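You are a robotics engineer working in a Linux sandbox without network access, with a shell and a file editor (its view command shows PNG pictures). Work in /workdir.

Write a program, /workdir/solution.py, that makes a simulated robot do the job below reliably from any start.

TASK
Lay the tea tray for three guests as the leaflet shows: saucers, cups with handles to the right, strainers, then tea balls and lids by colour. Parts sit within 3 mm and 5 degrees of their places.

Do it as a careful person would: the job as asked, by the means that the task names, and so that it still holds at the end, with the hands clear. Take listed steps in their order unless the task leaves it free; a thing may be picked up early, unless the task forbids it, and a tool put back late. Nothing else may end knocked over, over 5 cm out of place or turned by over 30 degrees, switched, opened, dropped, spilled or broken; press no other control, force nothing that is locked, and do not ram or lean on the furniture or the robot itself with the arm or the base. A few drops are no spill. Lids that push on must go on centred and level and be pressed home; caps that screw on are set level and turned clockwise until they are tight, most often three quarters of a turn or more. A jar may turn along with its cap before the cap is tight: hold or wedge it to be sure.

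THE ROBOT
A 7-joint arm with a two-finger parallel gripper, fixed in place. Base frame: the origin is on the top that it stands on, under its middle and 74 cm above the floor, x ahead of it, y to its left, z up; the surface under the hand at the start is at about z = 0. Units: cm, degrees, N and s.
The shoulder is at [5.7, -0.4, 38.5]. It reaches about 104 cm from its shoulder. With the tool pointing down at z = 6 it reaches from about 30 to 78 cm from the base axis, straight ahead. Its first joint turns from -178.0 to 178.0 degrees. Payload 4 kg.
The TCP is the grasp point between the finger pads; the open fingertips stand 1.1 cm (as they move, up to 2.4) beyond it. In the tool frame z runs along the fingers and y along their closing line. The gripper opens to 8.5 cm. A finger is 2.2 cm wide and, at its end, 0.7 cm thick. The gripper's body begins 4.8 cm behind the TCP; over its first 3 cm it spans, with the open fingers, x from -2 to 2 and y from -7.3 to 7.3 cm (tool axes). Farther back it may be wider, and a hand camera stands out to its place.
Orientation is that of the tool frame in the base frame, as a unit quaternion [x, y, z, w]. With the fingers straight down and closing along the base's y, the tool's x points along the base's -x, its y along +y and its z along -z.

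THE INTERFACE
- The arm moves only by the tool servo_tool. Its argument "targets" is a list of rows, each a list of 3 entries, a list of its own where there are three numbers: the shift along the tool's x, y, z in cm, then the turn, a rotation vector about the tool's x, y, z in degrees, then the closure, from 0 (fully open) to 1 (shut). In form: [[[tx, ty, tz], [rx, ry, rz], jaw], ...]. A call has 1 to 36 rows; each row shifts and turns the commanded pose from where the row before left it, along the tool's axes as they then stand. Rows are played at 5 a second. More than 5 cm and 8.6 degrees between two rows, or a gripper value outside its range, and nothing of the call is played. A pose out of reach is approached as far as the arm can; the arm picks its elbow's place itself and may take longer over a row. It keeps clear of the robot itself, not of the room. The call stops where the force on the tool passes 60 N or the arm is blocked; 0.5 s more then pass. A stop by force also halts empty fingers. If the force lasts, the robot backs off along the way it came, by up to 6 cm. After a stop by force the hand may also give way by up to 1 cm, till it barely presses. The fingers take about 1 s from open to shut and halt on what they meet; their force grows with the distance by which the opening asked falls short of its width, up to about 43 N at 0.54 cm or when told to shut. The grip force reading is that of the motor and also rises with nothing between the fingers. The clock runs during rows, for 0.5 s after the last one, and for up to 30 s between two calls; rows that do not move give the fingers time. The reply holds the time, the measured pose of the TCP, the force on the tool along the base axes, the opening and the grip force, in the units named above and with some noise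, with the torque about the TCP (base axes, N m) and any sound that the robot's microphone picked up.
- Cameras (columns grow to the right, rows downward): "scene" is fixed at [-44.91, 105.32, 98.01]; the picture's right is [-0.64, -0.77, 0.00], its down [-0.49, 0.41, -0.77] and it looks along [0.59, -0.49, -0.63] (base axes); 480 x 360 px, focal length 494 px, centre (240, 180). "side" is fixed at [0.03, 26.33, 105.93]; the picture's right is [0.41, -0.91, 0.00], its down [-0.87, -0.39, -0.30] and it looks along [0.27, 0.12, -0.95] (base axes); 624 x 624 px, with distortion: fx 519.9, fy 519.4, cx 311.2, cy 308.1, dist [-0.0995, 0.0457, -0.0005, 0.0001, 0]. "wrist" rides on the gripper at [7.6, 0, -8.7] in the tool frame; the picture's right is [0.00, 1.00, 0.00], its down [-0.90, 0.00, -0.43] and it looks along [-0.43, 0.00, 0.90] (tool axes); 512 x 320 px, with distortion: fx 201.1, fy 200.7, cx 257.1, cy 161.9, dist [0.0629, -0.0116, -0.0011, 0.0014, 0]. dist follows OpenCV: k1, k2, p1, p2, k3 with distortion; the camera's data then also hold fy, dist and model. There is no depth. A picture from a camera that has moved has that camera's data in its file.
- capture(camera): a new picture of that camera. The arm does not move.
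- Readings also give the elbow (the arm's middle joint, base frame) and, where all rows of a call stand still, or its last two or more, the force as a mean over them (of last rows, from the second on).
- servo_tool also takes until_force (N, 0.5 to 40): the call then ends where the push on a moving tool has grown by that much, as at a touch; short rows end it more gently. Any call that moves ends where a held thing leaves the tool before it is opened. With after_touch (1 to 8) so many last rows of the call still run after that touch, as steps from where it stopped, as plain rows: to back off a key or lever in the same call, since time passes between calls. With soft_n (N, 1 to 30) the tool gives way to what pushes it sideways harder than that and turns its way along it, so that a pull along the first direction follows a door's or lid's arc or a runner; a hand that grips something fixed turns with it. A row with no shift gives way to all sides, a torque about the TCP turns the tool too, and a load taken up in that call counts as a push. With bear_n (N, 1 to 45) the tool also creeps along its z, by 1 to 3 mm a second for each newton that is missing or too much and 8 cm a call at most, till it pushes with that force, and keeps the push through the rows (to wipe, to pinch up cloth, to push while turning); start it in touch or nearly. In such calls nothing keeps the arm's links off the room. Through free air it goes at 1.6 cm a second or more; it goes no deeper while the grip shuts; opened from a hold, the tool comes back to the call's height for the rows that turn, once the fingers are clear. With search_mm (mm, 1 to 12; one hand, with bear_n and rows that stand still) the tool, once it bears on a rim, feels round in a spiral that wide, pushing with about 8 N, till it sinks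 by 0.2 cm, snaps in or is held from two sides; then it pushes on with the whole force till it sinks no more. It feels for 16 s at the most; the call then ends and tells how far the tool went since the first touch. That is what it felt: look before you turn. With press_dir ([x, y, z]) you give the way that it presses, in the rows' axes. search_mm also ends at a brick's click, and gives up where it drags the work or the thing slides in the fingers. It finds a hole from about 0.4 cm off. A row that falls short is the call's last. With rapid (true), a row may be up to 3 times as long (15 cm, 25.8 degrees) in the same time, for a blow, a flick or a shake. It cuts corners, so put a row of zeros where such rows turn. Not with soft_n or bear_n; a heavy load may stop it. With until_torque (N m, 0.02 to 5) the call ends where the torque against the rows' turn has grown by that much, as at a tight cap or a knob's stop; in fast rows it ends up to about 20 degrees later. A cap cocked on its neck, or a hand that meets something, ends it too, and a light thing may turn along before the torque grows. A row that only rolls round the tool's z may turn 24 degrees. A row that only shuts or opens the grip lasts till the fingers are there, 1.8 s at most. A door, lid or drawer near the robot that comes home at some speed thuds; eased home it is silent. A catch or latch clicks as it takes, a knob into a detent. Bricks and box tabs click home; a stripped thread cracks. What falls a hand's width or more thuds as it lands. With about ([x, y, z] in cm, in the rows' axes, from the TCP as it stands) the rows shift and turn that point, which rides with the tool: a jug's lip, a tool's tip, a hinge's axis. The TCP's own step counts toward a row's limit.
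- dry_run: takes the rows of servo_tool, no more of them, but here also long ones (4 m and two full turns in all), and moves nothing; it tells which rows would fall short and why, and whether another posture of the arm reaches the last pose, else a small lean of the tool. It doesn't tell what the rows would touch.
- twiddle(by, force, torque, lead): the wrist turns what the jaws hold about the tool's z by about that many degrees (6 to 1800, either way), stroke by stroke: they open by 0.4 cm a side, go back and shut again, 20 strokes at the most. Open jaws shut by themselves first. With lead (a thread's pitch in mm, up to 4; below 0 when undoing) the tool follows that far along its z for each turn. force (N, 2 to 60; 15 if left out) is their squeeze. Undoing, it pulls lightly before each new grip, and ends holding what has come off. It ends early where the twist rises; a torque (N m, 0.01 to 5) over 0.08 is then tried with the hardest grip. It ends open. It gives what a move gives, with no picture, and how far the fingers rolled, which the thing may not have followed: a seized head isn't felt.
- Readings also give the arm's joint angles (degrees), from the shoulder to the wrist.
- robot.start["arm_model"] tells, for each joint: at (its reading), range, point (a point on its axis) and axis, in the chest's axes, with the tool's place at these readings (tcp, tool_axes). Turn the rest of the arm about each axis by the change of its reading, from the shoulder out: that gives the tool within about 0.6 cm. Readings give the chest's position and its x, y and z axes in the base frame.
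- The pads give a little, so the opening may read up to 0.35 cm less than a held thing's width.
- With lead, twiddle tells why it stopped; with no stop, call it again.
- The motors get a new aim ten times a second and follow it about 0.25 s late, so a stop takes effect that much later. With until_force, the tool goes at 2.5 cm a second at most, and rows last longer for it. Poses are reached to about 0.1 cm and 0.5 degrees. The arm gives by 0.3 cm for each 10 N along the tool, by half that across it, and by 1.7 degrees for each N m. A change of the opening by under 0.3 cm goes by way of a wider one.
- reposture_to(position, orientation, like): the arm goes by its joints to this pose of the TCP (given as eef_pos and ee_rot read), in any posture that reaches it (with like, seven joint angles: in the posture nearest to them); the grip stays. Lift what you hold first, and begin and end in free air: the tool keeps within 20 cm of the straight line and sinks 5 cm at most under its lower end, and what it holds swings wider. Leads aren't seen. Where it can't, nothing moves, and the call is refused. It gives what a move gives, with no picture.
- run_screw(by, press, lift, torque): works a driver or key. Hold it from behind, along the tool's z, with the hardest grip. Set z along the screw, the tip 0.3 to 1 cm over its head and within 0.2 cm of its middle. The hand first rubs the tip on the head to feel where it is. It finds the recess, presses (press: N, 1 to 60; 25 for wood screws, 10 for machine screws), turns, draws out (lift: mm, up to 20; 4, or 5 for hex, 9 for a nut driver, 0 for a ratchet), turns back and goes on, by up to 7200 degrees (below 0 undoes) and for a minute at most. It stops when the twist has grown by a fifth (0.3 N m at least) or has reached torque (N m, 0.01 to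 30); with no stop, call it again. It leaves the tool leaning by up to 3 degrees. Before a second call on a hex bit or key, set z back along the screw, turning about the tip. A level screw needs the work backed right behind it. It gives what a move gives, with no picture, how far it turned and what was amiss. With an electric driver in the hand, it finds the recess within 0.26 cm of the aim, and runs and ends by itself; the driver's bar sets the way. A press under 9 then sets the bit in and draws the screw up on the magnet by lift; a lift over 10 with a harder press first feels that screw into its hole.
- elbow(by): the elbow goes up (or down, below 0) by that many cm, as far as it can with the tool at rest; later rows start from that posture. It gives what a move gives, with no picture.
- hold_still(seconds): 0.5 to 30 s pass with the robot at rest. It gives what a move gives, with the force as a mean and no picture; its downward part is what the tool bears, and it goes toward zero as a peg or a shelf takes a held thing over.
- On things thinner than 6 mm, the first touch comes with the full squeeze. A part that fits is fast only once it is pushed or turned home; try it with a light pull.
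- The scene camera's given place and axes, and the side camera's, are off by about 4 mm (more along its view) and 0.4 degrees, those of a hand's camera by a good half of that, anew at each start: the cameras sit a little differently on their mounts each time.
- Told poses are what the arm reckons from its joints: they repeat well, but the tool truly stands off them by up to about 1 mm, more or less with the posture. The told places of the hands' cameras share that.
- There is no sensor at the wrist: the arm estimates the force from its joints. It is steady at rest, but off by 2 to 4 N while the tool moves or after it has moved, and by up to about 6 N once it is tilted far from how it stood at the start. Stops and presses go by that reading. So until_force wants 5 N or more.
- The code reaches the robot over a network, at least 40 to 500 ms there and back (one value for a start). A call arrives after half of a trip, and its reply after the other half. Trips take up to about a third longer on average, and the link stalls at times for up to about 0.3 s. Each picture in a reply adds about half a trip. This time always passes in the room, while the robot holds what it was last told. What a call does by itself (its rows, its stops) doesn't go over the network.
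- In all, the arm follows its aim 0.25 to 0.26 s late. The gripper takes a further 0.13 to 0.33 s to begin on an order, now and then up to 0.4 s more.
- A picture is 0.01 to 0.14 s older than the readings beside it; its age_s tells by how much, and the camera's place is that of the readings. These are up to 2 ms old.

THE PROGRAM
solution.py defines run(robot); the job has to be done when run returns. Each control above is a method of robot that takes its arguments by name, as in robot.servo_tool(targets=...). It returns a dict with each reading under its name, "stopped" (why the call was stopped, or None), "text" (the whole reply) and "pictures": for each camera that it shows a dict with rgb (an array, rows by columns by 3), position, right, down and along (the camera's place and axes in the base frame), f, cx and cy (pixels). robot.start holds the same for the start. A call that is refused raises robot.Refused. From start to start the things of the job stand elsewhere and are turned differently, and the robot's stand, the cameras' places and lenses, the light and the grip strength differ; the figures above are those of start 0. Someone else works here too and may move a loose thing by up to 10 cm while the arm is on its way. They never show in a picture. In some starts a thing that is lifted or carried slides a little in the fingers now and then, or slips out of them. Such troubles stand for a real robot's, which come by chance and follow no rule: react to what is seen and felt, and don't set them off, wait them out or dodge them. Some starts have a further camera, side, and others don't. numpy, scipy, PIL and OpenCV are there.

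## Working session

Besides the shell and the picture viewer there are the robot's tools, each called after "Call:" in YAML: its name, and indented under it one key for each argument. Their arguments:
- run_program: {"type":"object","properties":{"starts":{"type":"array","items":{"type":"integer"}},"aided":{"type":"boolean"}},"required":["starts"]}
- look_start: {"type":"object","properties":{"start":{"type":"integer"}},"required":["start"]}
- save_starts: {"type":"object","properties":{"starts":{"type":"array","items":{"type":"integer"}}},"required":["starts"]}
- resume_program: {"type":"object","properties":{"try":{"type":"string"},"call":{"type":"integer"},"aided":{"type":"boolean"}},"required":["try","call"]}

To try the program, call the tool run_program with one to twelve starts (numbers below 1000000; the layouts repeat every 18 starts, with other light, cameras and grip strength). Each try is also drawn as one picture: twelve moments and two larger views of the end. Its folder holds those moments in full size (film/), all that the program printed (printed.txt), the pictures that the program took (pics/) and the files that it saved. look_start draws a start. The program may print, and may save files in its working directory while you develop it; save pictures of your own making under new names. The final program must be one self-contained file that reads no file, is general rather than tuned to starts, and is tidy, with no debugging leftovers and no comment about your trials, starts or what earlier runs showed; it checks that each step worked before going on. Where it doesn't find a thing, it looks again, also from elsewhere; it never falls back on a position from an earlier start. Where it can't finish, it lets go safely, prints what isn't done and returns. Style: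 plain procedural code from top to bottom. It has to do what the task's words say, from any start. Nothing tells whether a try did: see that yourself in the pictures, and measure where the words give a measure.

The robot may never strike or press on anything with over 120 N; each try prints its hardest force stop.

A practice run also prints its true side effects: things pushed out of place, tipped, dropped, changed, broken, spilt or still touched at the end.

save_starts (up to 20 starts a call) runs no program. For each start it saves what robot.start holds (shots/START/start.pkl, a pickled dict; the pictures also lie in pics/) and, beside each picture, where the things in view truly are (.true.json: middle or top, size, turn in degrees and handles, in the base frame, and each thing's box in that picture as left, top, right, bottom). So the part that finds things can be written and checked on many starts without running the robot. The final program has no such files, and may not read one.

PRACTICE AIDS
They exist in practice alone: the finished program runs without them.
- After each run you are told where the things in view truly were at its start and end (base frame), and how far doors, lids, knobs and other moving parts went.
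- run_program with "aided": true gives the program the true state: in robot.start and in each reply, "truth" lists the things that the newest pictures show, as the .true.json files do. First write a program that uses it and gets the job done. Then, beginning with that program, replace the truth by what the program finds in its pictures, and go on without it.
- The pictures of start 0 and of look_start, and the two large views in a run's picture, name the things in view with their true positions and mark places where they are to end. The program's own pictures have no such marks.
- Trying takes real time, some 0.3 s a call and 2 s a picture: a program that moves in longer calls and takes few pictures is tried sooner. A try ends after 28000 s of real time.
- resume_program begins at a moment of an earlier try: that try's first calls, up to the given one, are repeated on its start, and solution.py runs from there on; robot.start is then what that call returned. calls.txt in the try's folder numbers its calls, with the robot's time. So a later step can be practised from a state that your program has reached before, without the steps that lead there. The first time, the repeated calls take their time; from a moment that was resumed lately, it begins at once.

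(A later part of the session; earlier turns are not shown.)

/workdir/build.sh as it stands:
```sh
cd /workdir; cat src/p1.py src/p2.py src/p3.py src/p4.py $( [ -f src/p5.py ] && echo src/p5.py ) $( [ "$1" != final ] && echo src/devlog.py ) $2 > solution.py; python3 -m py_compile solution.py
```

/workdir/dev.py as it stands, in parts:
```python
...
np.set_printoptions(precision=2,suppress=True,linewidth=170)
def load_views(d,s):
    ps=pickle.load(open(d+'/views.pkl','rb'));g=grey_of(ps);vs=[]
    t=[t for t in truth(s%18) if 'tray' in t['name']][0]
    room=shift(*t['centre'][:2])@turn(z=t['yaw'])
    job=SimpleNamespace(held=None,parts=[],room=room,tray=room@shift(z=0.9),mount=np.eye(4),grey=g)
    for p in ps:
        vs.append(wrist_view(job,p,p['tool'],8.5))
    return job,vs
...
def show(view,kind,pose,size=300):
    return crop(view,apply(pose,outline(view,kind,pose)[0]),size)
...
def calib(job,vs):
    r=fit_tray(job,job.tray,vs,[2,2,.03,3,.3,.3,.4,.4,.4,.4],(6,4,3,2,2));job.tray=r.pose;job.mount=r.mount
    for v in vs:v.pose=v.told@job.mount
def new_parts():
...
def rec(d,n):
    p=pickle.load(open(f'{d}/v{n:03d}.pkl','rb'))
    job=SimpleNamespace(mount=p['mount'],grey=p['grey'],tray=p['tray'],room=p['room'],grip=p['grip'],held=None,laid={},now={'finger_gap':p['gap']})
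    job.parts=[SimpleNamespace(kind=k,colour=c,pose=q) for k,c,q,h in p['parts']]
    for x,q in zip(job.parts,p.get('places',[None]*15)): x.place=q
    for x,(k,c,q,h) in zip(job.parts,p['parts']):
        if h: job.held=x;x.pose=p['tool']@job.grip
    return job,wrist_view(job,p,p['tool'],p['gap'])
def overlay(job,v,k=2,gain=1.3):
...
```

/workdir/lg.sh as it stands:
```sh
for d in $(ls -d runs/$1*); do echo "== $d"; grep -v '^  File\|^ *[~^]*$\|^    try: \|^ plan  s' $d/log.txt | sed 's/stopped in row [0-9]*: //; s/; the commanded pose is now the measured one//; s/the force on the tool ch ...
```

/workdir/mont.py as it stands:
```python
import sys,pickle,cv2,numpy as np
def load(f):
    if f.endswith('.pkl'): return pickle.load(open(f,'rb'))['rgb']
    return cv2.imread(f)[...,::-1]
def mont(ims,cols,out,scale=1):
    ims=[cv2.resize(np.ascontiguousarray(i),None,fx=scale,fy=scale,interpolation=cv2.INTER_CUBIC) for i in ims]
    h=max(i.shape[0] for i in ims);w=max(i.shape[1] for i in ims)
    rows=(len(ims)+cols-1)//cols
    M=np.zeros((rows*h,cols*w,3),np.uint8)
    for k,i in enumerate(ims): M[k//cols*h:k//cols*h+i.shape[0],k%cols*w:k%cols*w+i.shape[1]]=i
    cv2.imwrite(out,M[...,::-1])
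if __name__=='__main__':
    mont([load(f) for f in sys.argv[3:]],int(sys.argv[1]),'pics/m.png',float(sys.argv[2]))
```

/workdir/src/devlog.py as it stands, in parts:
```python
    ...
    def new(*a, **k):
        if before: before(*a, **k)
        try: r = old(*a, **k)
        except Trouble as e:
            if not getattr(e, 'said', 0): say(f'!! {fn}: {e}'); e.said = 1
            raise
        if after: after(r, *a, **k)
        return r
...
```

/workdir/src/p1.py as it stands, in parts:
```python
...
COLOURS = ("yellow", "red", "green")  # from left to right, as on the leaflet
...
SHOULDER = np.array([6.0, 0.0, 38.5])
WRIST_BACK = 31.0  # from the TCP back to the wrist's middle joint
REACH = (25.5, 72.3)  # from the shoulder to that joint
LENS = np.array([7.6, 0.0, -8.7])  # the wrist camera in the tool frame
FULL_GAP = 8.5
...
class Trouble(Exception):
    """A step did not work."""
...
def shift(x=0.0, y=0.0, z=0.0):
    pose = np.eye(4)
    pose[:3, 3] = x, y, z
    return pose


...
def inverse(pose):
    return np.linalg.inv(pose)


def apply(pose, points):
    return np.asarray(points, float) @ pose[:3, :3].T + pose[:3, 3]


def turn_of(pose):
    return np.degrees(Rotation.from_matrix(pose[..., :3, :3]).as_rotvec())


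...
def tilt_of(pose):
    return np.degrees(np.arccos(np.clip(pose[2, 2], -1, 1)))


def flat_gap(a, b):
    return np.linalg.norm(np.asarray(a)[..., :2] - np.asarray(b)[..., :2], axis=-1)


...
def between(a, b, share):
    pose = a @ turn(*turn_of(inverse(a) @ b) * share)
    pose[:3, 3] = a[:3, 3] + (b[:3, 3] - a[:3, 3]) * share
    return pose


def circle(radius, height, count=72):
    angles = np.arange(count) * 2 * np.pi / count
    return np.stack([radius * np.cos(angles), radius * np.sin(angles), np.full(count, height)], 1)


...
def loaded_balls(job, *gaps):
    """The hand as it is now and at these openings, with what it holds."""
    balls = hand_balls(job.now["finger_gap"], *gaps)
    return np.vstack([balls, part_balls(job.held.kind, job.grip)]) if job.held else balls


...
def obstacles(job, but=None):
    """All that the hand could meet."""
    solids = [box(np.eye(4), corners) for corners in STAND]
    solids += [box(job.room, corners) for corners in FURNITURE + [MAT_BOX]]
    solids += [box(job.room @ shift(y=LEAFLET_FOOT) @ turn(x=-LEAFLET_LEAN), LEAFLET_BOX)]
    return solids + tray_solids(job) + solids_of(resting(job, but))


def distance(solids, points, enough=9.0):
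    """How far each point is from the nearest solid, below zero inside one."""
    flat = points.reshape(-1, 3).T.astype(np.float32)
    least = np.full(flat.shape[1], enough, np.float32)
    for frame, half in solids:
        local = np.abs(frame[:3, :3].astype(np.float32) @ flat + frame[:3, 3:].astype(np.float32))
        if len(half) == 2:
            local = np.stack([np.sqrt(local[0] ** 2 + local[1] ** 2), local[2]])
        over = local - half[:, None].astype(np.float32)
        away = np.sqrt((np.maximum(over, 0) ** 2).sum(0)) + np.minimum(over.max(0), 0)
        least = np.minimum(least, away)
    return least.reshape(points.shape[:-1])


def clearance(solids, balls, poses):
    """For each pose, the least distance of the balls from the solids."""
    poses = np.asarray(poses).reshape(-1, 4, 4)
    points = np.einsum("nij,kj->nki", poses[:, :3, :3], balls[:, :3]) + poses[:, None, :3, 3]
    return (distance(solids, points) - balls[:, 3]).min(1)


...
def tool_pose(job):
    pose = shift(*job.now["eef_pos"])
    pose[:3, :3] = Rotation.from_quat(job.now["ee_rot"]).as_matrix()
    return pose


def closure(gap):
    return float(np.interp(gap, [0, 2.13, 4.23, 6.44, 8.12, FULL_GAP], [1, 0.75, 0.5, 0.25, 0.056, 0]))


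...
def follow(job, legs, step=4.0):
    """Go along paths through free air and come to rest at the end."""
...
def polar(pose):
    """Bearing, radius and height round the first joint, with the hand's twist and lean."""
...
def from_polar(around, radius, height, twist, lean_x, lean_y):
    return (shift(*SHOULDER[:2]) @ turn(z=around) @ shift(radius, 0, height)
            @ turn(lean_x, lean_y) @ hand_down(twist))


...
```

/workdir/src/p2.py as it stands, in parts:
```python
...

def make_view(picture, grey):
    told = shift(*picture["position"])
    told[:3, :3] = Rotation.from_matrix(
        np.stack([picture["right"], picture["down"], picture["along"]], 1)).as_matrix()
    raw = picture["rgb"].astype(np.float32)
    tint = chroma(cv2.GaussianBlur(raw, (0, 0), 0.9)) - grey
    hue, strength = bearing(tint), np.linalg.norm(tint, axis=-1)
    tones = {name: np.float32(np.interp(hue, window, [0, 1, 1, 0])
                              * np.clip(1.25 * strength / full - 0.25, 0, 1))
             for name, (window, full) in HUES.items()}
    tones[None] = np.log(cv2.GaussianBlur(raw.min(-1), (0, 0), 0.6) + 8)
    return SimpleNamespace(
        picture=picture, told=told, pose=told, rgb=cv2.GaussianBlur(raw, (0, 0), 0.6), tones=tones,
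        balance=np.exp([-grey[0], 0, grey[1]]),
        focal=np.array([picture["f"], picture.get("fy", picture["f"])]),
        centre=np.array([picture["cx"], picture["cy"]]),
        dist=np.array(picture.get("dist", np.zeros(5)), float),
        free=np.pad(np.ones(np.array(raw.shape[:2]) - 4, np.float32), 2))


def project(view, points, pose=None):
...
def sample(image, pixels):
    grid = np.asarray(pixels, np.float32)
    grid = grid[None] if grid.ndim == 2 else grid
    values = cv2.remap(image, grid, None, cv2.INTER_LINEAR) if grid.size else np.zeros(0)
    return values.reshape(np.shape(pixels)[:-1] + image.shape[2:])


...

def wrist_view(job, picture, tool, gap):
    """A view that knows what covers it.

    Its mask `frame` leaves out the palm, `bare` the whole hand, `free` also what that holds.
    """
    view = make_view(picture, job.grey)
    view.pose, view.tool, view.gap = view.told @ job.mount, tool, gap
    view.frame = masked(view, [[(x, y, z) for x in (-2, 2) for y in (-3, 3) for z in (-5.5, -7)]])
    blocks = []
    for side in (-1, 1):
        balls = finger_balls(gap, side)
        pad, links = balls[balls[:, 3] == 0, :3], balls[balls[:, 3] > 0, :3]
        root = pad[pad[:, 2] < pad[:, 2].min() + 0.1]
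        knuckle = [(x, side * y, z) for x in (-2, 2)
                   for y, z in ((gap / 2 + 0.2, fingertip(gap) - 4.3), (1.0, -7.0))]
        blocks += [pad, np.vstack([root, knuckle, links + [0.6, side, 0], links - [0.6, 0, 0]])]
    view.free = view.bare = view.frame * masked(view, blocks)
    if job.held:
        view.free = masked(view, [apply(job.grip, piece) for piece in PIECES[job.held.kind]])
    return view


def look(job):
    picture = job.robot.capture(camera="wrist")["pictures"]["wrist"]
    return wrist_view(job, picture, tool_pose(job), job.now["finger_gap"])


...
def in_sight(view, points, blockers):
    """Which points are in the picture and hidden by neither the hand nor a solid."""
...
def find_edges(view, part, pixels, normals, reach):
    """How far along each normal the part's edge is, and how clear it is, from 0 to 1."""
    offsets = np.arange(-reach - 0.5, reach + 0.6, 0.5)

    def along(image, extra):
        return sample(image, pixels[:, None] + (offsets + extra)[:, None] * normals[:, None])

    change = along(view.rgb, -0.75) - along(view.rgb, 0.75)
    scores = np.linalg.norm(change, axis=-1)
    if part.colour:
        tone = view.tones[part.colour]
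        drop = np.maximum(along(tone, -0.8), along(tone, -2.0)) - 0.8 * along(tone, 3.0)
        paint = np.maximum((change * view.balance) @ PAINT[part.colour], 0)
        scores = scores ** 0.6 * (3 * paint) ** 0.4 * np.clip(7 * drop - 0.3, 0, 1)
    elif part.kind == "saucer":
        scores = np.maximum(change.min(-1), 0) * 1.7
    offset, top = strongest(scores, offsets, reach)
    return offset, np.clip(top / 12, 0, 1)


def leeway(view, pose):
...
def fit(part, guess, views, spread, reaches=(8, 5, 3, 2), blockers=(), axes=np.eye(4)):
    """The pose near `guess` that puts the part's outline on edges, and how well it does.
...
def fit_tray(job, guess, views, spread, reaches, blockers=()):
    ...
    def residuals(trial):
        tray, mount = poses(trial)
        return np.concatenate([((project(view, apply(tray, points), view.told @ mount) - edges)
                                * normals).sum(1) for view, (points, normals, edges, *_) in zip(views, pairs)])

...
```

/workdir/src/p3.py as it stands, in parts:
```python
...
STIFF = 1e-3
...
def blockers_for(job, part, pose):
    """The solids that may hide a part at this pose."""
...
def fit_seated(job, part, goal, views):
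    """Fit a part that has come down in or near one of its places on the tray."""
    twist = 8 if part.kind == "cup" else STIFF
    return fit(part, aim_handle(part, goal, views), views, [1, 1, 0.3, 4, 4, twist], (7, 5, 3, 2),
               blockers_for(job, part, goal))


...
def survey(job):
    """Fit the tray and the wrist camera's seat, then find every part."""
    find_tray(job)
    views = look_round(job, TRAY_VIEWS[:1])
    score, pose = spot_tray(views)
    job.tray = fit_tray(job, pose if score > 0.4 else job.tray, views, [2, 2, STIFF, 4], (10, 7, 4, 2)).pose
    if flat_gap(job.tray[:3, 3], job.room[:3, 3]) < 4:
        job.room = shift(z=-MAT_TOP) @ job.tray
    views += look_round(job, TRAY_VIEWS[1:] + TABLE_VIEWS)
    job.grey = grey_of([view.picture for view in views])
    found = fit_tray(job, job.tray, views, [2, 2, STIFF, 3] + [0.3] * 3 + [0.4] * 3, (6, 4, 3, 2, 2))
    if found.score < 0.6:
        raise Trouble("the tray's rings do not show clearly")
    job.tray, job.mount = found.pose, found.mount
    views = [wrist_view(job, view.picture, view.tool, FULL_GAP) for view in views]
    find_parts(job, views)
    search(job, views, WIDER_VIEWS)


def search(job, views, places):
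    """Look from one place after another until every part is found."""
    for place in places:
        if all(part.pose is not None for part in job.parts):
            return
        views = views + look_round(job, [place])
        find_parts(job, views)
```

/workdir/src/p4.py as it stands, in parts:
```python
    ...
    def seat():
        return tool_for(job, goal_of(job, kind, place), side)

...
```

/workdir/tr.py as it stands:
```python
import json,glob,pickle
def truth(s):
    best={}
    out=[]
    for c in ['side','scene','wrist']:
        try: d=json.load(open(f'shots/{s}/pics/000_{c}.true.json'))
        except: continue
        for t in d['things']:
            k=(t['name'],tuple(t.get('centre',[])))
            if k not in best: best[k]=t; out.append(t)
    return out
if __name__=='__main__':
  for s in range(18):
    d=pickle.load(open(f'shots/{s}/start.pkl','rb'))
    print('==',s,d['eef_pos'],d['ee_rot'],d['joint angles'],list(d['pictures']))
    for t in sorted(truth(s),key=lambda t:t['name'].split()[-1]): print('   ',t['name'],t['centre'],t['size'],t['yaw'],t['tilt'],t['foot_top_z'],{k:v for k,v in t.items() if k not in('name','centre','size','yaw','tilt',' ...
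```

View /workdir/start0/pics/000_scene.png

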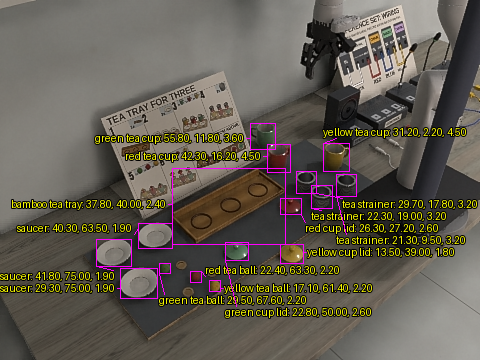

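```bash
cd /workdir; sh lg.sh 013_start1 | cut -c1-200 | head -90
```

```text
== runs/013_start1
survey [-0.05 0.3 -0.29] [-0.01 0.31 -0.03] [37.4 40.17 0.9 ] []
HOVER saucer [40.1 63.6 0.9] polar [61. 70. 3. 11. -0. -0.] t 41.3
 refit saucer v8 s0.99/1.00 d [ 0.03 -0.09 0.1 ] err [-0.18 0.05 0.1 ] tilt 0.0/0
 held v9 s0.99/0.97 d [ 0.03 -0.15 -0.05] [ 0.2 -0.3 -0. ] err [-0.2 0.03 0.07] tilt 0.5/0 gap 8.26 21.7
 held v10 s0.99/0.97 d [-0.16 0.13 0.08] [-0.1 0. -0. ] err [-0.22 0.1 0.15] tilt 0.0/0 gap 8.26 22.2
 tray [37.36 40.1 0.9 ] -89.85
 held v11 s0.99/0.98 d [-0.02 -0.05 -0.02] [-0. -0.2 -0. ] err [-0.29 0.15 0.07] tilt 0.2/0 gap 8.26 21.9
 touch 0.08 [1.3, 1.5, -0.3] [ 60. 58. 4. -60. -0. -0.]
 refit saucer v12 s0.99/1.00 d [ 0.03 -0.03 0.12] err [-0.24 0.04 0.12] tilt 0.1/0
 INPLACE saucer [ 0.03 -0.06 0.12] tilt 0.1 
HOVER saucer [29.1 75.1 0.9] polar [ 73. 76. 3. -1. -0. -10.] t 84.5
 refit saucer v13 s0.99/1.00 d [ 0.03 -0.08 0.1 ] err [-0.2 0.03 0.1 ] tilt 0.0/0
 held v14 s1.00/0.98 d [-0.02 -0.15 0.02] [ 0.2 -0.1 0. ] err [-0.22 0.03 0.08] tilt 0.2/0 gap 8.29 22.0
 held v15 s0.99/0.99 d [-0.2 0.11 0. ] [-0.1 -0. -0. ] err [-0.21 0.04 0.05] tilt 0.1/0 gap 8.29 22.0
 tray [37.28 40.12 0.9 ] -89.7
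 held v16 s0.99/0.98 d [-0. -0.01 -0.09] [-0.1 -0.2 -0. ] err [-0.25 0.1 0.07] tilt 0.1/0 gap 8.29 22.7
 touch 0.11 [1.0, 0.3, -0.1] [ 54. 49. 4. -54. -9. -6.]
 refit saucer v17 s0.99/1.00 d [0.03 0.01 0.12] err [-0.27 0.13 0.12] tilt 0.5/0
 INPLACE saucer [0.04 0. 0.12] tilt 0.5 
HOVER saucer [41.5 75.1 0.9] polar [ 65. 80. 3. 1. 0. -20.] t 121.1
 refit saucer v18 s0.99/1.00 d [ 0.03 -0.01 0.11] err [-0.23 0.06 0.11] tilt 0.0/0
 held v19 s1.00/0.96 d [ 0.62 -0.1 0.25] [0. 0.1 0. ] err [-0.13 0.05 0.07] tilt 0.2/1 gap 7.71 21.0
 held v20 s0.92/0.96 d [-0.05 0.35 -0.03] [-0.1 0. -0. ] err [-0.18 0.17 0.05] tilt 0.1/1 gap 7.71 21.8
!! see_support: the tray is not where it was
 held v21 s0.92/0.96 d [-0. 0. 0.] [-0. 0. -0.] err [-0.19 0.17 0.15] tilt 0.2/1 gap 7.71 21.8
 review lost [] v23
 found [] v23
 held v24 s0.74/0.97 d [ 0.1 -0.08 0.14] [-0.1 0.3 -0. ] err [-0.15 0.15 0.05] tilt 0.4/2 gap 7.68 21.6
!! see_support: the tray is not where it was
 held v25 s0.74/0.97 d [ 0. -0. 0.01] [-0.1 0.3 -0. ] err [-0.14 0.15 0.04] tilt 0.6/2 gap 7.68 21.6
 review lost [] v27
 found [] v27
 held v28 s0.99/0.94 d [-0.25 -0.17 -0.12] [-0. -0.1 -0. ] err [-0.32 0.05 0.13] tilt 0.3/3 gap 7.68 20.3
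 tray [37.22 40.11 0.9 ] -89.7
 held v29 s0.98/0.94 d [-0.01 -0.01 -0.04] [ 0. -0.3 0. ] err [-0.24 0.08 0.16] tilt 0.5/3 gap 7.68 20.6
 touch 0.01 [0.4, 0.6, -1.0] [ 46. 41. 4. -46. -14. -14.]
 refit saucer v30 s1.00/1.00 d [0.08 0.03 0.1 ] err [-0.29 0.14 0.1 ] tilt 0.5/0
 INPLACE saucer [0.04 0.03 0.1 ] tilt 0.5 
HOVER yellow cup [29.5 4.6 0.9] polar [11. 24. 7. 18. -4. 11.] t 200.2
 refit yellow cup v31 s0.91/1.00 d [ 0.03 -0.04 -0. ] err [-0.36 -0.01 -0. ] tilt 0.0/0 yaw -0.8
 held v32 s0.87/1.00 d [-0.08 -0.16 -0.04] [ 0.4 -0.2 -0. ] err [-0.37 0.04 0.07] tilt 0.5/0 yaw -1.9 gap 5.89 22.7
 held v33 s0.88/1.00 d [ 0.01 0.17 -0.06] [ 0.1 -0.1 0.2] err [-0.32 0.22 0.06] tilt 0.1/1 yaw -1.6 gap 5.89 22.6
 refit saucer v33 s0.91/0.96 d [0.03 0.03 0.11] err [-0.21 0.08 0.11] tilt 0.0/0
 held v34 s0.85/1.00 d [-0.09 0.02 0.04] [-0.1 -0.2 -0. ] err [-0.28 0.27 0.03] tilt 0.2/1 yaw -1.7 gap 5.89 22.7
 touch 0.01 [1.5, 1.3, -0.8] [ 58. 59. 9. -112. 11. -4.]
 refit yellow cup v35 s0.82/1.00 d [-0.06 -0.06 0.06] err [-0.3 0.21 0.06] tilt 0.2/0 yaw -0.6
 INPLACE yellow cup [-0.01 -0.03 -0.04] tilt 0.2 yaw 1.1
HOVER red cup [42.1 17.7 0.9] polar [ 26. 40. 7. -75. 0. 0.] t 238.1
 refit red cup v36 s0.88/1.00 d [-0.04 -0.01 0.03] err [-0.27 0.2 0.03] tilt 0.0/0 yaw -0.9
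 held v37 s0.86/1.00 d [-0. 0.09 -0.03] [ 0.4 -0. 0.8] err [-0.23 0.17 0.11] tilt 0.4/0 yaw -1.7 gap 5.95 22.7
 held v38 s0.84/1.00 d [ 0.03 -0.07 -0.05] [0.2 0.1 0.2] err [-0.26 0.16 0.09] tilt 0.7/0 yaw -1.7 gap 5.95 22.9
 refit saucer v38 s0.91/1.00 d [0.02 0.02 0.07] err [-0.25 0.15 0.07] tilt 0.0/0
 held v39 s0.80/1.00 d [-0. -0.05 -0.01] [ 0.1 -0. -0. ] err [-0.22 0.19 0.13] tilt 0.2/1 yaw -1.7 gap 5.95 22.8
 touch 0.08 [0.4, -0.1, -0.5] [ 52. 51. 9. -99. 0. 1.]
 refit red cup v40 s0.88/1.00 d [-0.06 -0.06 0.08] err [-0.25 0.14 0.08] tilt 0.3/0 yaw -0.1
 INPLACE red cup [-0.07 -0.04 0.01] tilt 0.3 yaw 1.6
HOVER green cup [42.6 0.1 0.9] polar [ 0. 37. 7. 13. -0. -0.] t 273.7
 refit green cup v41 s0.86/1.00 d [-0.06 0.05 0.01] err [-0.32 0.09 0.01] tilt 0.0/0 yaw -0.3
 held v42 s0.90/1.00 d [-0.02 -0.19 -0.07] [0.5 0.1 0.5] err [-0.32 0.05 0.06] tilt 0.5/0 yaw -1.8 gap 5.92 23.0
 held v43 s0.85/1.00 d [0.01 0.19 0.47] [ 0.2 -0.6 -1.5] err [-0.26 0.21 0.07] tilt 0.8/1 yaw -1.1 gap 5.89 22.2
 refit saucer v43 s0.93/1.00 d [0.07 0.02 0.06] err [-0.22 0.05 0.06] tilt 0.0/0
 held v44 s0.88/1.00 d [ 0.03 -0.02 -0.05] [0. 0.1 0.6] err [-0.16 0.14 0.15] tilt 0.2/1 yaw -1.3 gap 5.89 21.9
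 touch 0.11 [0.3, 1.5, 0.2] [ 44. 43. 9. -98. -0. 1.]
 refit green cup v45 s0.87/1.00 d [-0.26 0.03 -0.01] err [-0.29 0.22 -0.02] tilt 0.5/0 yaw 0.0
 INPLACE green cup [-0.16 0.04 -0.07] tilt 0.5 yaw 1.7
HOVER strainer [30.9 18.9 0.9] polar [37. 31. 7. 5. -0. 0.] t 309.7
 refit strainer v46 s0.97/1.00 d [ 0.01 -0.02 0.09] err [-0.2 0.07 0.04] tilt 0.0/0
 held v47 s0.96/1.00 d [-0.16 -0.15 0.04] [-0.2 -0.9 -0. ] err [-0.25 0.03 0.03] tilt 1.1/0 gap 5.76 22.4
!! travel: the held thing left the tool
!! see_held: the strainer is not in the fingers
 review lost [' strainer'] v50
 found [(' strainer', [37.1, 39.7, 5.7], 'err [11.26 12.19 4.75] tilt 5.1/180')] v50
HOVER strainer [22.1 19.1 0.9] polar [50. 25. 7. -2. 0. 12.] t 342.7
 refit strainer v51 s0.93/1.00 d [ 0.02 -0.02 0.09] err [-0.18 0.05 0.05] tilt 0.0/0
 held v52 s0.93/1.00 d [-0.05 -0.15 0.03] [-0.1 -0.4 0. ] err [-0.23 0.04 0.04] tilt 0.5/0 gap 5.79 22.9
 held v53 s0.91/1.00 d [ 0.01 -0.03 0.04] [-0.1 -0.4 0. ] err [-0.25 -0.01 0.07] tilt 0.6/0 gap 5.76 22.2
 refit yellow cup v53 s0.81/1.00 d [ 0.05 -0.16 0.05] err [-0.24 0.05 0.05] tilt 0.0/0 yaw -0.2
 held v54 s0.91/1.00 d [-0.01 0.03 -0.03] [-0.1 -0.2 0. ] err [-0.27 0.01 0.06] tilt 0.3/1 gap 5.76 22.7
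 touch 0.10 [0.0, 0.6, -0.5] [58. 60. 12. 2. 0. 11.]
 refit strainer v55 s0.90/1.00 d [-0.05 -0.01 0.17] err [-0.22 0.08 0.17] tilt 0.8/0
 INPLACE strainer [-0.05 0.09 0.12] tilt 0.8 
HOVER strainer [37.1 39.7 5.7] polar [52. 51. 12. 20. -2. 5.] t 382.7
 refit strainer v56 s0.54/1.00 d [ 0.21 0.15 -0.04] err [ -0.29 -10.33 -0.19] tilt 3.9/0
!! hover: the strainer is not where it was
 review lost [' strainer'] v58
 found [(' strainer', [37.1, 30.1, 5.6], 'err [11.26 2.28 4.69] tilt 3.7/180')] v58
HOVER strainer [21.1 9.6 0.9] polar [32. 18. 7. -2. 1. 24.] t 399.1
 refit strainer v59 s0.95/1.00 d [ 0.06 -0.02 0.08] err [-0.18 0.07 0.03] tilt 0.0/0
 held v60 s0.89/1.00 d [-0.2 -0.13 0.15] [-0.1 -0.9 0. ] err [-0.35 -0.05 0.03] tilt 0.9/0 gap 5.73 22.9
```

```bash
cd /workdir; cat > t18.py <<'E'
exec(open('dev.py').read())
d='runs/013_start1'
ims=[]
for n in (53,55,56,57,58,62,63,50):
    p=pickle.load(open(f'{d}/v{n:03d}.pkl','rb'));ims.append(np.clip(p['rgb']*1.3,0,255).astype(np.uint8))
mont(ims,2,'pics/m.png')
for s in (0,1,3,7):
    st=pickle.load(open(f'shots/{s}/start.pkl','rb'));job=SimpleNamespace(now=st)
    L=np.array([7.57,0,-8.71]);c=np.array(st['pictures']['wrist']['position'])-apply(tool_pose(job),L)
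    cs=[];rs=[]
    lens=inverse(tool_pose(job))@make_view(st['pictures']['wrist'],np.zeros(2)).told
    for f in sorted(glob.glob(f'runs/013_start{s}/v*.pkl'))[:40]:
        p=pickle.load(open(f,'rb'));cs.append(p['position']-apply(p['tool'],L))
        rs.append(turn_of(inverse(p['tool']@lens)@make_view(p,np.zeros(2)).told))
    print(s,c,np.median(cs,0),np.std(cs,0),np.median(rs,0),np.std(rs,0),turn_of(lens))
E
python3 t18.py
```

```text
0 [0.14 0.   0.02] [0.11 0.02 0.02] [0.02 0.03 0.08] [-0.01 -0.06 -0.07] [0.08 0.05 0.05] [-20.01 -19.92  88.48]
1 [-0.15  0.05  0.03] [-0.15  0.07  0.02] [0.02 0.02 0.03] [-0.13 -0.09  0.02] [0.05 0.07 0.05] [-19.97 -19.87  88.36]
3 [0.13 0.02 0.01] [ 0.13 -0.    0.02] [0.02 0.02 0.02] [-0.06  0.07  0.03] [0.05 0.04 0.05] [-19.91 -20.01  88.39]
7 [0.12 0.09 0.02] [0.13 0.08 0.02] [0.02 0.02 0.05] [-0.09  0.07  0.02] [0.1  0.06 0.05] [-19.93 -20.04  88.47]
```

View /workdir/pics/m.png

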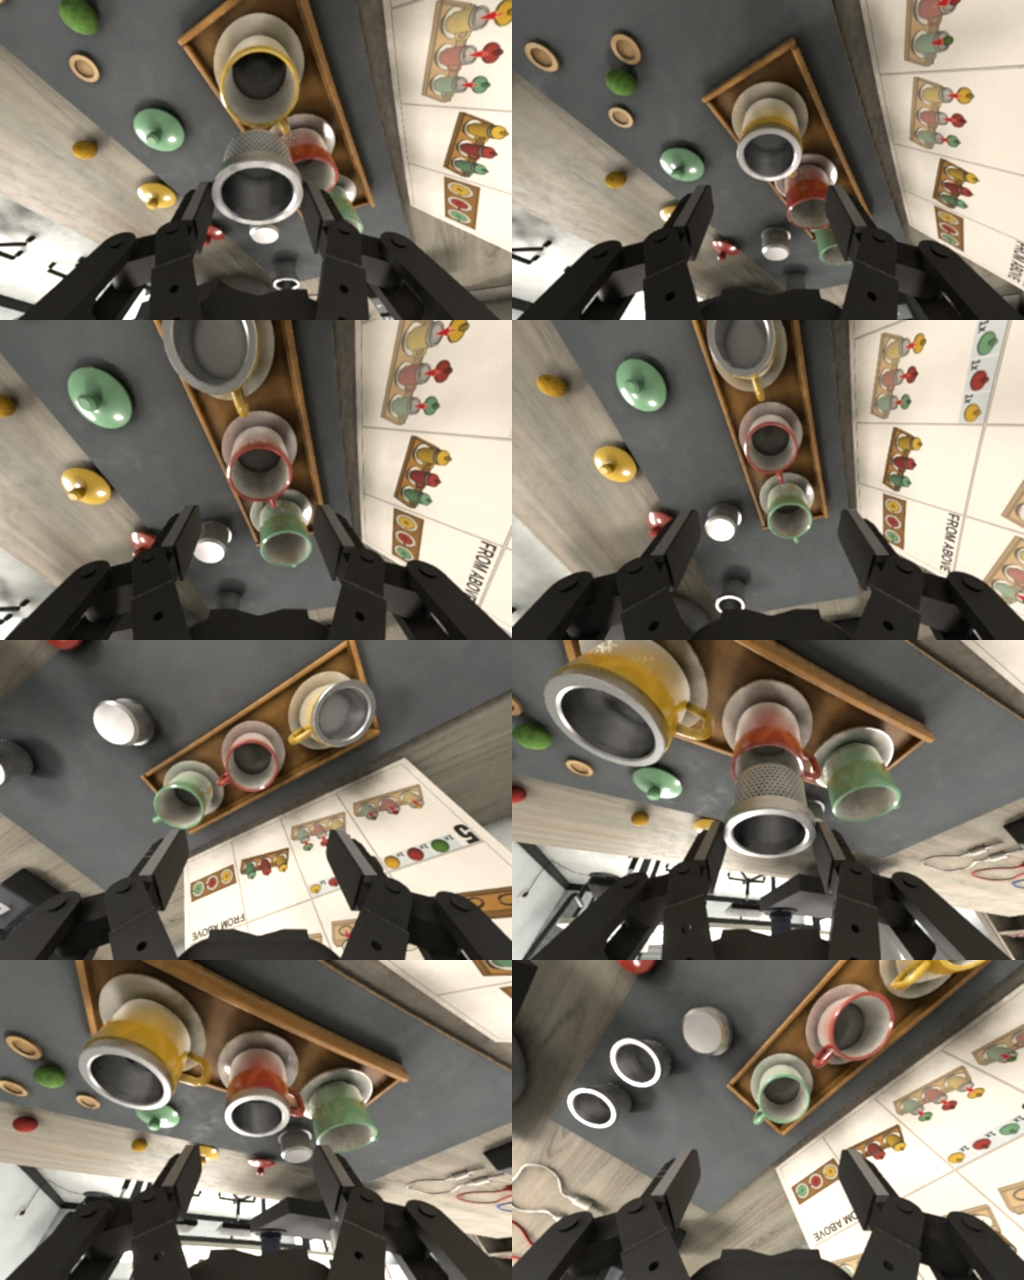

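```bash
cd /workdir; cp -r src src_v2; cat > /tmp/ed.py <<'E'
import re
def sub(f,a,b,n=1):
    s=open(f).read(); assert s.count(a)>=1,(f,a); assert n!=1 or s.count(a)==1,(f,a,s.count(a)); open(f,'w').write(s.replace(a,b))
def fn(f,name,new):
    s=open(f).read(); m=re.search(r'^def '+name+r'\(.*?(?=^\S|\Z)'.replace('.*?',r'[^\n]*\n.*?'),s,re.S|re.M); assert m,(f,name)
    tail=s[m.end():]
    open(f,'w').write(s[:m.start()]+(new.strip('\n')+'\n'+('\n\n' if tail else '') if new else '')+tail)
E
cat > /tmp/e1.py <<'E'
exec(open('/tmp/ed.py').read())
sub('src/p1.py','LENS = np.array([7.6, 0.0, -8.7])','LENS = np.array([7.57, 0.0, -8.71])')
fn('src/p1.py','travel','''
def route(job, goal, pull, detour):
    """Tool poses round the base to the goal, pulled to a middling radius or bent away from the tray."""
    start, end = polar(tool_pose(job)), polar(goal)
    if abs(start[3]) > 150 and start[3] * job.now["joint angles"][6] < 0:
        start[3] -= 360 * np.sign(start[3])
    way = np.linspace(start, end, 33)
    bow = np.minimum(1, np.sin(np.linspace(0, np.pi, 33)) * 1.5)[:, None]
    way[:, 1:2] += pull * bow * (40 - way[:, 1:2])
    way[:, 4:] *= 1 - pull * bow
    if job.held:
        way[1:-1, 2] = min(start[2], end[2])
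    poses = np.array([from_polar(*values) for values in way])
    poses[:, :3, 3] -= detour * bow * job.room[:3, 1]
    return poses


def lift_clear(poses, solids, balls, wanted):
    """Raise a route where it comes too near the solids, with ramps before and after."""
    low = np.arange(len(poses))
    for _ in range(22):
        low = low[clearance(solids, balls, poses[low]) < wanted]
        poses[low, 2, 3] += 1
    along = np.r_[0, np.cumsum(flat_gap(poses[1:, :3, 3], poses[:-1, :3, 3]) + 0.2)]
    ramps = 1.5 * np.maximum(np.abs(along[:, None] - along) - 2.5, 0)
    poses[:, 2, 3] = (poses[:, 2, 3] - ramps).max(1)
    return poses


def travel(job, goal, gap=None):
    """Go to the goal by the lowest way that is clear."""
    here = tool_pose(job)
    balls = loaded_balls(job) if gap is None else loaded_balls(job, gap)
    solids = obstacles(job)
    wanted = min(1.8, clearance(solids, balls, [here, goal]).min() - 0.1)
    bends = [(0, 0), (0.4, 0), (0.8, 0)] + [(0, 5), (0, 10), (0, 16)] * bool(job.held)
    plans = []
    for pull, detour in bends:
        arc = lift_clear(route(job, goal, pull, detour), solids, balls, wanted)
        ends = [between(a, b, k) for a, b in ((here, arc[0]), (arc[-1], goal)) for k in (0.3, 0.6)]
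        span = np.linalg.norm(arc[:, :3, 3] - WRIST_BACK * arc[:, :3, 2] - SHOULDER, axis=1)
        room = min(wanted, clearance(solids, balls, [*arc, *ends]).min())
        room -= 2 * max(0, span.max() - REACH[1] - 0.5, REACH[0] - 0.7 - span.min())
        plans.append((arc[:, 2, 3].mean() + 3 * pull + detour / 8 - 10 * room, room, arc))
    _, room, arc = min(plans, key=lambda plan: plan[0])
    if room < min(wanted, 0.2):
        raise Trouble("there is no clear way for the hand")
    if gap is not None:
        job.jaw = closure(gap)
    legs = [[here, arc[0]], arc, [arc[-1], goal]]
    follow(job, [leg for leg in legs if leg is arc or abs(leg[0][2, 3] - leg[1][2, 3]) > 0.01],
           3.0 if job.held else 4.0)
''')
sub('src/p1.py','flat = points.reshape(-1, 3).T.astype(np.float32)','flat = points.reshape(-1, 3).T.astype(np.float32)')
# pictures
sub('src/p2.py','''def make_view(picture, grey):
    told = shift(*picture["position"])
    told[:3, :3] = Rotation.from_matrix(
        np.stack([picture["right"], picture["down"], picture["along"]], 1)).as_matrix()
    raw''','''def camera_pose(picture):
    pose = shift(*picture["position"])
    pose[:3, :3] = Rotation.from_matrix(
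        np.stack([picture["right"], picture["down"], picture["along"]], 1)).as_matrix()
    return pose


def make_view(picture, grey):
    raw''')
sub('src/p2.py','picture=picture, told=told, pose=told, rgb=','picture=picture, pose=camera_pose(picture), rgb=')
sub('src/p2.py','def wrist_view(job, picture, tool, gap):','def wrist_view(job, picture, gap):')
sub('src/p2.py','''    view.pose, view.tool, view.gap = view.told @ job.mount, tool, gap
''','''    view.tool = shift(*-job.camera_offset) @ view.pose @ inverse(job.told_mount)
    view.pose, view.gap = view.tool @ job.mount, gap
''')
sub('src/p2.py','wrist_view(job, picture, tool_pose(job), job.now["finger_gap"])','wrist_view(job, picture, job.now["finger_gap"])')
sub('src/p2.py','view.told @ mount','view.tool @ mount',2)
sub('src/p2.py','''        scores = np.maximum(change.min(-1), 0) * 1.7
''','''        scores = np.maximum(change.min(-1), 0) * 1.7
    else:  # steel has no colour, which tells a strainer's rim from a cup's
        tone = np.max([along(view.tones[colour], -1.2) for colour in COLOURS], axis=0)
        scores = scores * np.clip(1.5 - 4 * tone, 0, 1)
''')
sub('src/p3.py','wrist_view(job, view.picture, view.tool, FULL_GAP)','wrist_view(job, view.picture, FULL_GAP)')
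E
python3 /tmp/e1.py
cat > /tmp/e2.py <<'E'
exec(open('/tmp/ed.py').read())
sub('dev.py','''    job=SimpleNamespace(held=None,parts=[],room=room,tray=room@shift(z=0.9),mount=np.eye(4),grey=g)
    for p in ps:
        vs.append(wrist_view(job,p,p['tool'],8.5))''','''    job=SimpleNamespace(held=None,parts=[],room=room,tray=room@shift(z=0.9),grey=g);seat(job,ps[0])
    for p in ps:
        vs.append(wrist_view(job,p,8.5))''')
sub('dev.py','def load_views(d,s):','''def seat(job,p,mount=np.eye(4)):
    job.told_mount=inverse(p['tool'])@camera_pose(p);job.told_mount[:3,3]=LENS
    job.camera_offset=np.array(p['position'])-apply(p['tool'],LENS);job.mount=job.told_mount@mount
def load_views(d,s):''')
sub('dev.py','v.pose=v.told@job.mount','v.pose=v.tool@job.mount')
sub('dev.py','''    return job,wrist_view(job,p,p['tool'],p['gap'])''','''    if 'told_mount' in p: job.told_mount,job.camera_offset=p['told_mount'],p['camera_offset']
    else: seat(job,p,p['mount']);job.camera_offset=job.camera_offset*0
    v=wrist_view(job,p,p['gap'])
    if job.held: job.held.pose=v.tool@job.grip
    return job,v''')
E
python3 /tmp/e2.py
cat > t18.py <<'E'
exec(open('dev.py').read())
d='runs/013_start1'
for n in (45,50,53,55,56,57,58,62,63):
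    job,v=rec(d,n);out=[]
    cups=[p for p in job.parts if p.kind=='cup']
    for p in job.parts:
        if p.kind=='strainer' and p.pose is not None and p.pose[2,3]>3 and p is not job.held: p.pose=None
    for c in cups:
        s=SimpleNamespace(kind='strainer',colour=None,pose=None)
        r=fit_seated(job,s,shift(*c.pose[:3,3]+[0,0,3.55]),[v]);out.append('%.2f/%.1f'%(r.score,r.seen))
    print(n,out)
E
python3 t18.py; python3 t6.py runs/008_start19 runs/008_start30
```

```text
45 ['0.00/0.0', '0.52/0.5', '0.38/1.0']
50 ['0.00/0.0', '0.62/1.0', '0.41/1.0']
53 ['0.39/1.0', '0.56/0.5', '0.00/0.0']
55 ['0.90/1.0', '0.59/0.6', '0.45/0.3']
56 ['0.80/0.6', '0.48/1.0', '0.39/1.0']
57 ['0.79/0.6', '0.43/1.0', '0.39/1.0']
58 ['0.54/1.0', '0.48/1.0', '0.40/0.7']
62 ['0.85/1.0', '0.54/1.0', '0.42/0.9']
63 ['0.90/1.0', '0.95/1.0', '0.51/0.5']
19 time 6 mount [ 7.49  0.49 -8.69] [-20.09 -19.9   88.26] [37.62 40.01]
   lid red [ 0.06 -0.04 -0.06] tilt 14 16 yaw 0 score 0.82 seen 4.8
30 time 6 mount [ 7.64  0.07 -8.49] [-19.82 -19.76  88.68] [37.7  35.08]
   cup yellow [-0.06 -0.18 -0.3 ] tilt 14 14 yaw 0 score 0.91 seen 2.0
```

```bash
cd /workdir; cat > t18.py <<'E'
exec(open('dev.py').read())
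d='runs/013_start1';ims=[]
for n in (45,50,53,55,56,57,58,62,63):
    job,v=rec(d,n);out=[]
    cups=[p for p in job.parts if p.kind=='cup']
    for p in job.parts:
        if p.kind=='strainer' and p.pose is not None and p.pose[2,3]>3 and p is not job.held: p.pose=None
    for c in cups:
        s=SimpleNamespace(kind='strainer',colour=None,pose=None)
        g=shift(*c.pose[:3,3]+[0,0,3.55])
        r=fit_seated(job,s,g,[v])
        r2=fit(s,g,[v],[.2,.2,.1,1,1,STIFF],(3,2),blockers_for(job,s,g))
        rim=apply(c.pose,circle(2.83,7.2));far=(rim-c.pose[:3,3])[:,:2]@(c.pose[:2,3]-v.pose[:2,3])>0
        ok=in_sight(v,rim,())
        t=np.max([sample(v.tones[c.colour],project(v,apply(c.pose,circle(q,7.2)))) for q in (2.65,2.83,3.0)],0)
        out.append('%.2f/%.1f %.2f z%.2f t%.0f rim %.2f |'%(r.score,r.seen,r2.score,r.pose[2,3]-g[2,3],tilt_of(r.pose),t[ok&far].mean() if (ok&far).any() else -1))
        if n in (50,56,58,62) and r.seen>.5: ims.append(show(v,'strainer',r.pose))
    print(n,*out)
mont(ims,4,'pics/m.png')
E
python3 t18.py
```

```text
45 0.00/0.0 0.00 z0.00 t0 rim -1.00 | 0.52/0.5 0.36 z-0.02 t2 rim 0.49 | 0.38/1.0 0.36 z0.00 t1 rim 0.88 |
50 0.00/0.0 0.00 z0.00 t0 rim -1.00 | 0.62/1.0 0.45 z-0.28 t9 rim 0.69 | 0.41/1.0 0.28 z0.28 t4 rim 0.84 |
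53 0.39/1.0 0.34 z-0.36 t3 rim 0.64 | 0.56/0.5 0.39 z-0.18 t4 rim 0.35 | 0.00/0.0 0.00 z0.00 t0 rim -1.00 |
55 0.90/1.0 0.90 z0.19 t0 rim 0.00 | 0.59/0.6 0.45 z-0.09 t2 rim 0.25 | 0.45/0.3 0.33 z-0.07 t3 rim 0.57 |
56 0.80/0.6 0.75 z0.29 t3 rim 0.00 | 0.48/1.0 0.49 z-0.07 t2 rim 0.63 | 0.39/1.0 0.37 z-0.09 t1 rim 0.77 |
57 0.79/0.6 0.72 z0.40 t3 rim 0.00 | 0.43/1.0 0.36 z0.43 t4 rim 0.68 | 0.39/1.0 0.40 z-0.08 t2 rim 0.77 |
58 0.54/1.0 0.66 z0.13 t7 rim 0.00 | 0.48/1.0 0.29 z-0.18 t3 rim 0.61 | 0.40/0.7 0.35 z-0.07 t6 rim 0.90 |
62 0.85/1.0 0.69 z0.21 t1 rim 0.00 | 0.54/1.0 0.49 z-0.15 t0 rim 0.07 | 0.42/0.9 0.23 z-0.14 t1 rim 0.63 |
63 0.90/1.0 0.89 z0.10 t0 rim 0.00 | 0.95/1.0 0.95 z0.13 t0 rim 0.00 | 0.51/0.5 0.29 z-0.13 t3 rim 0.52 |
```

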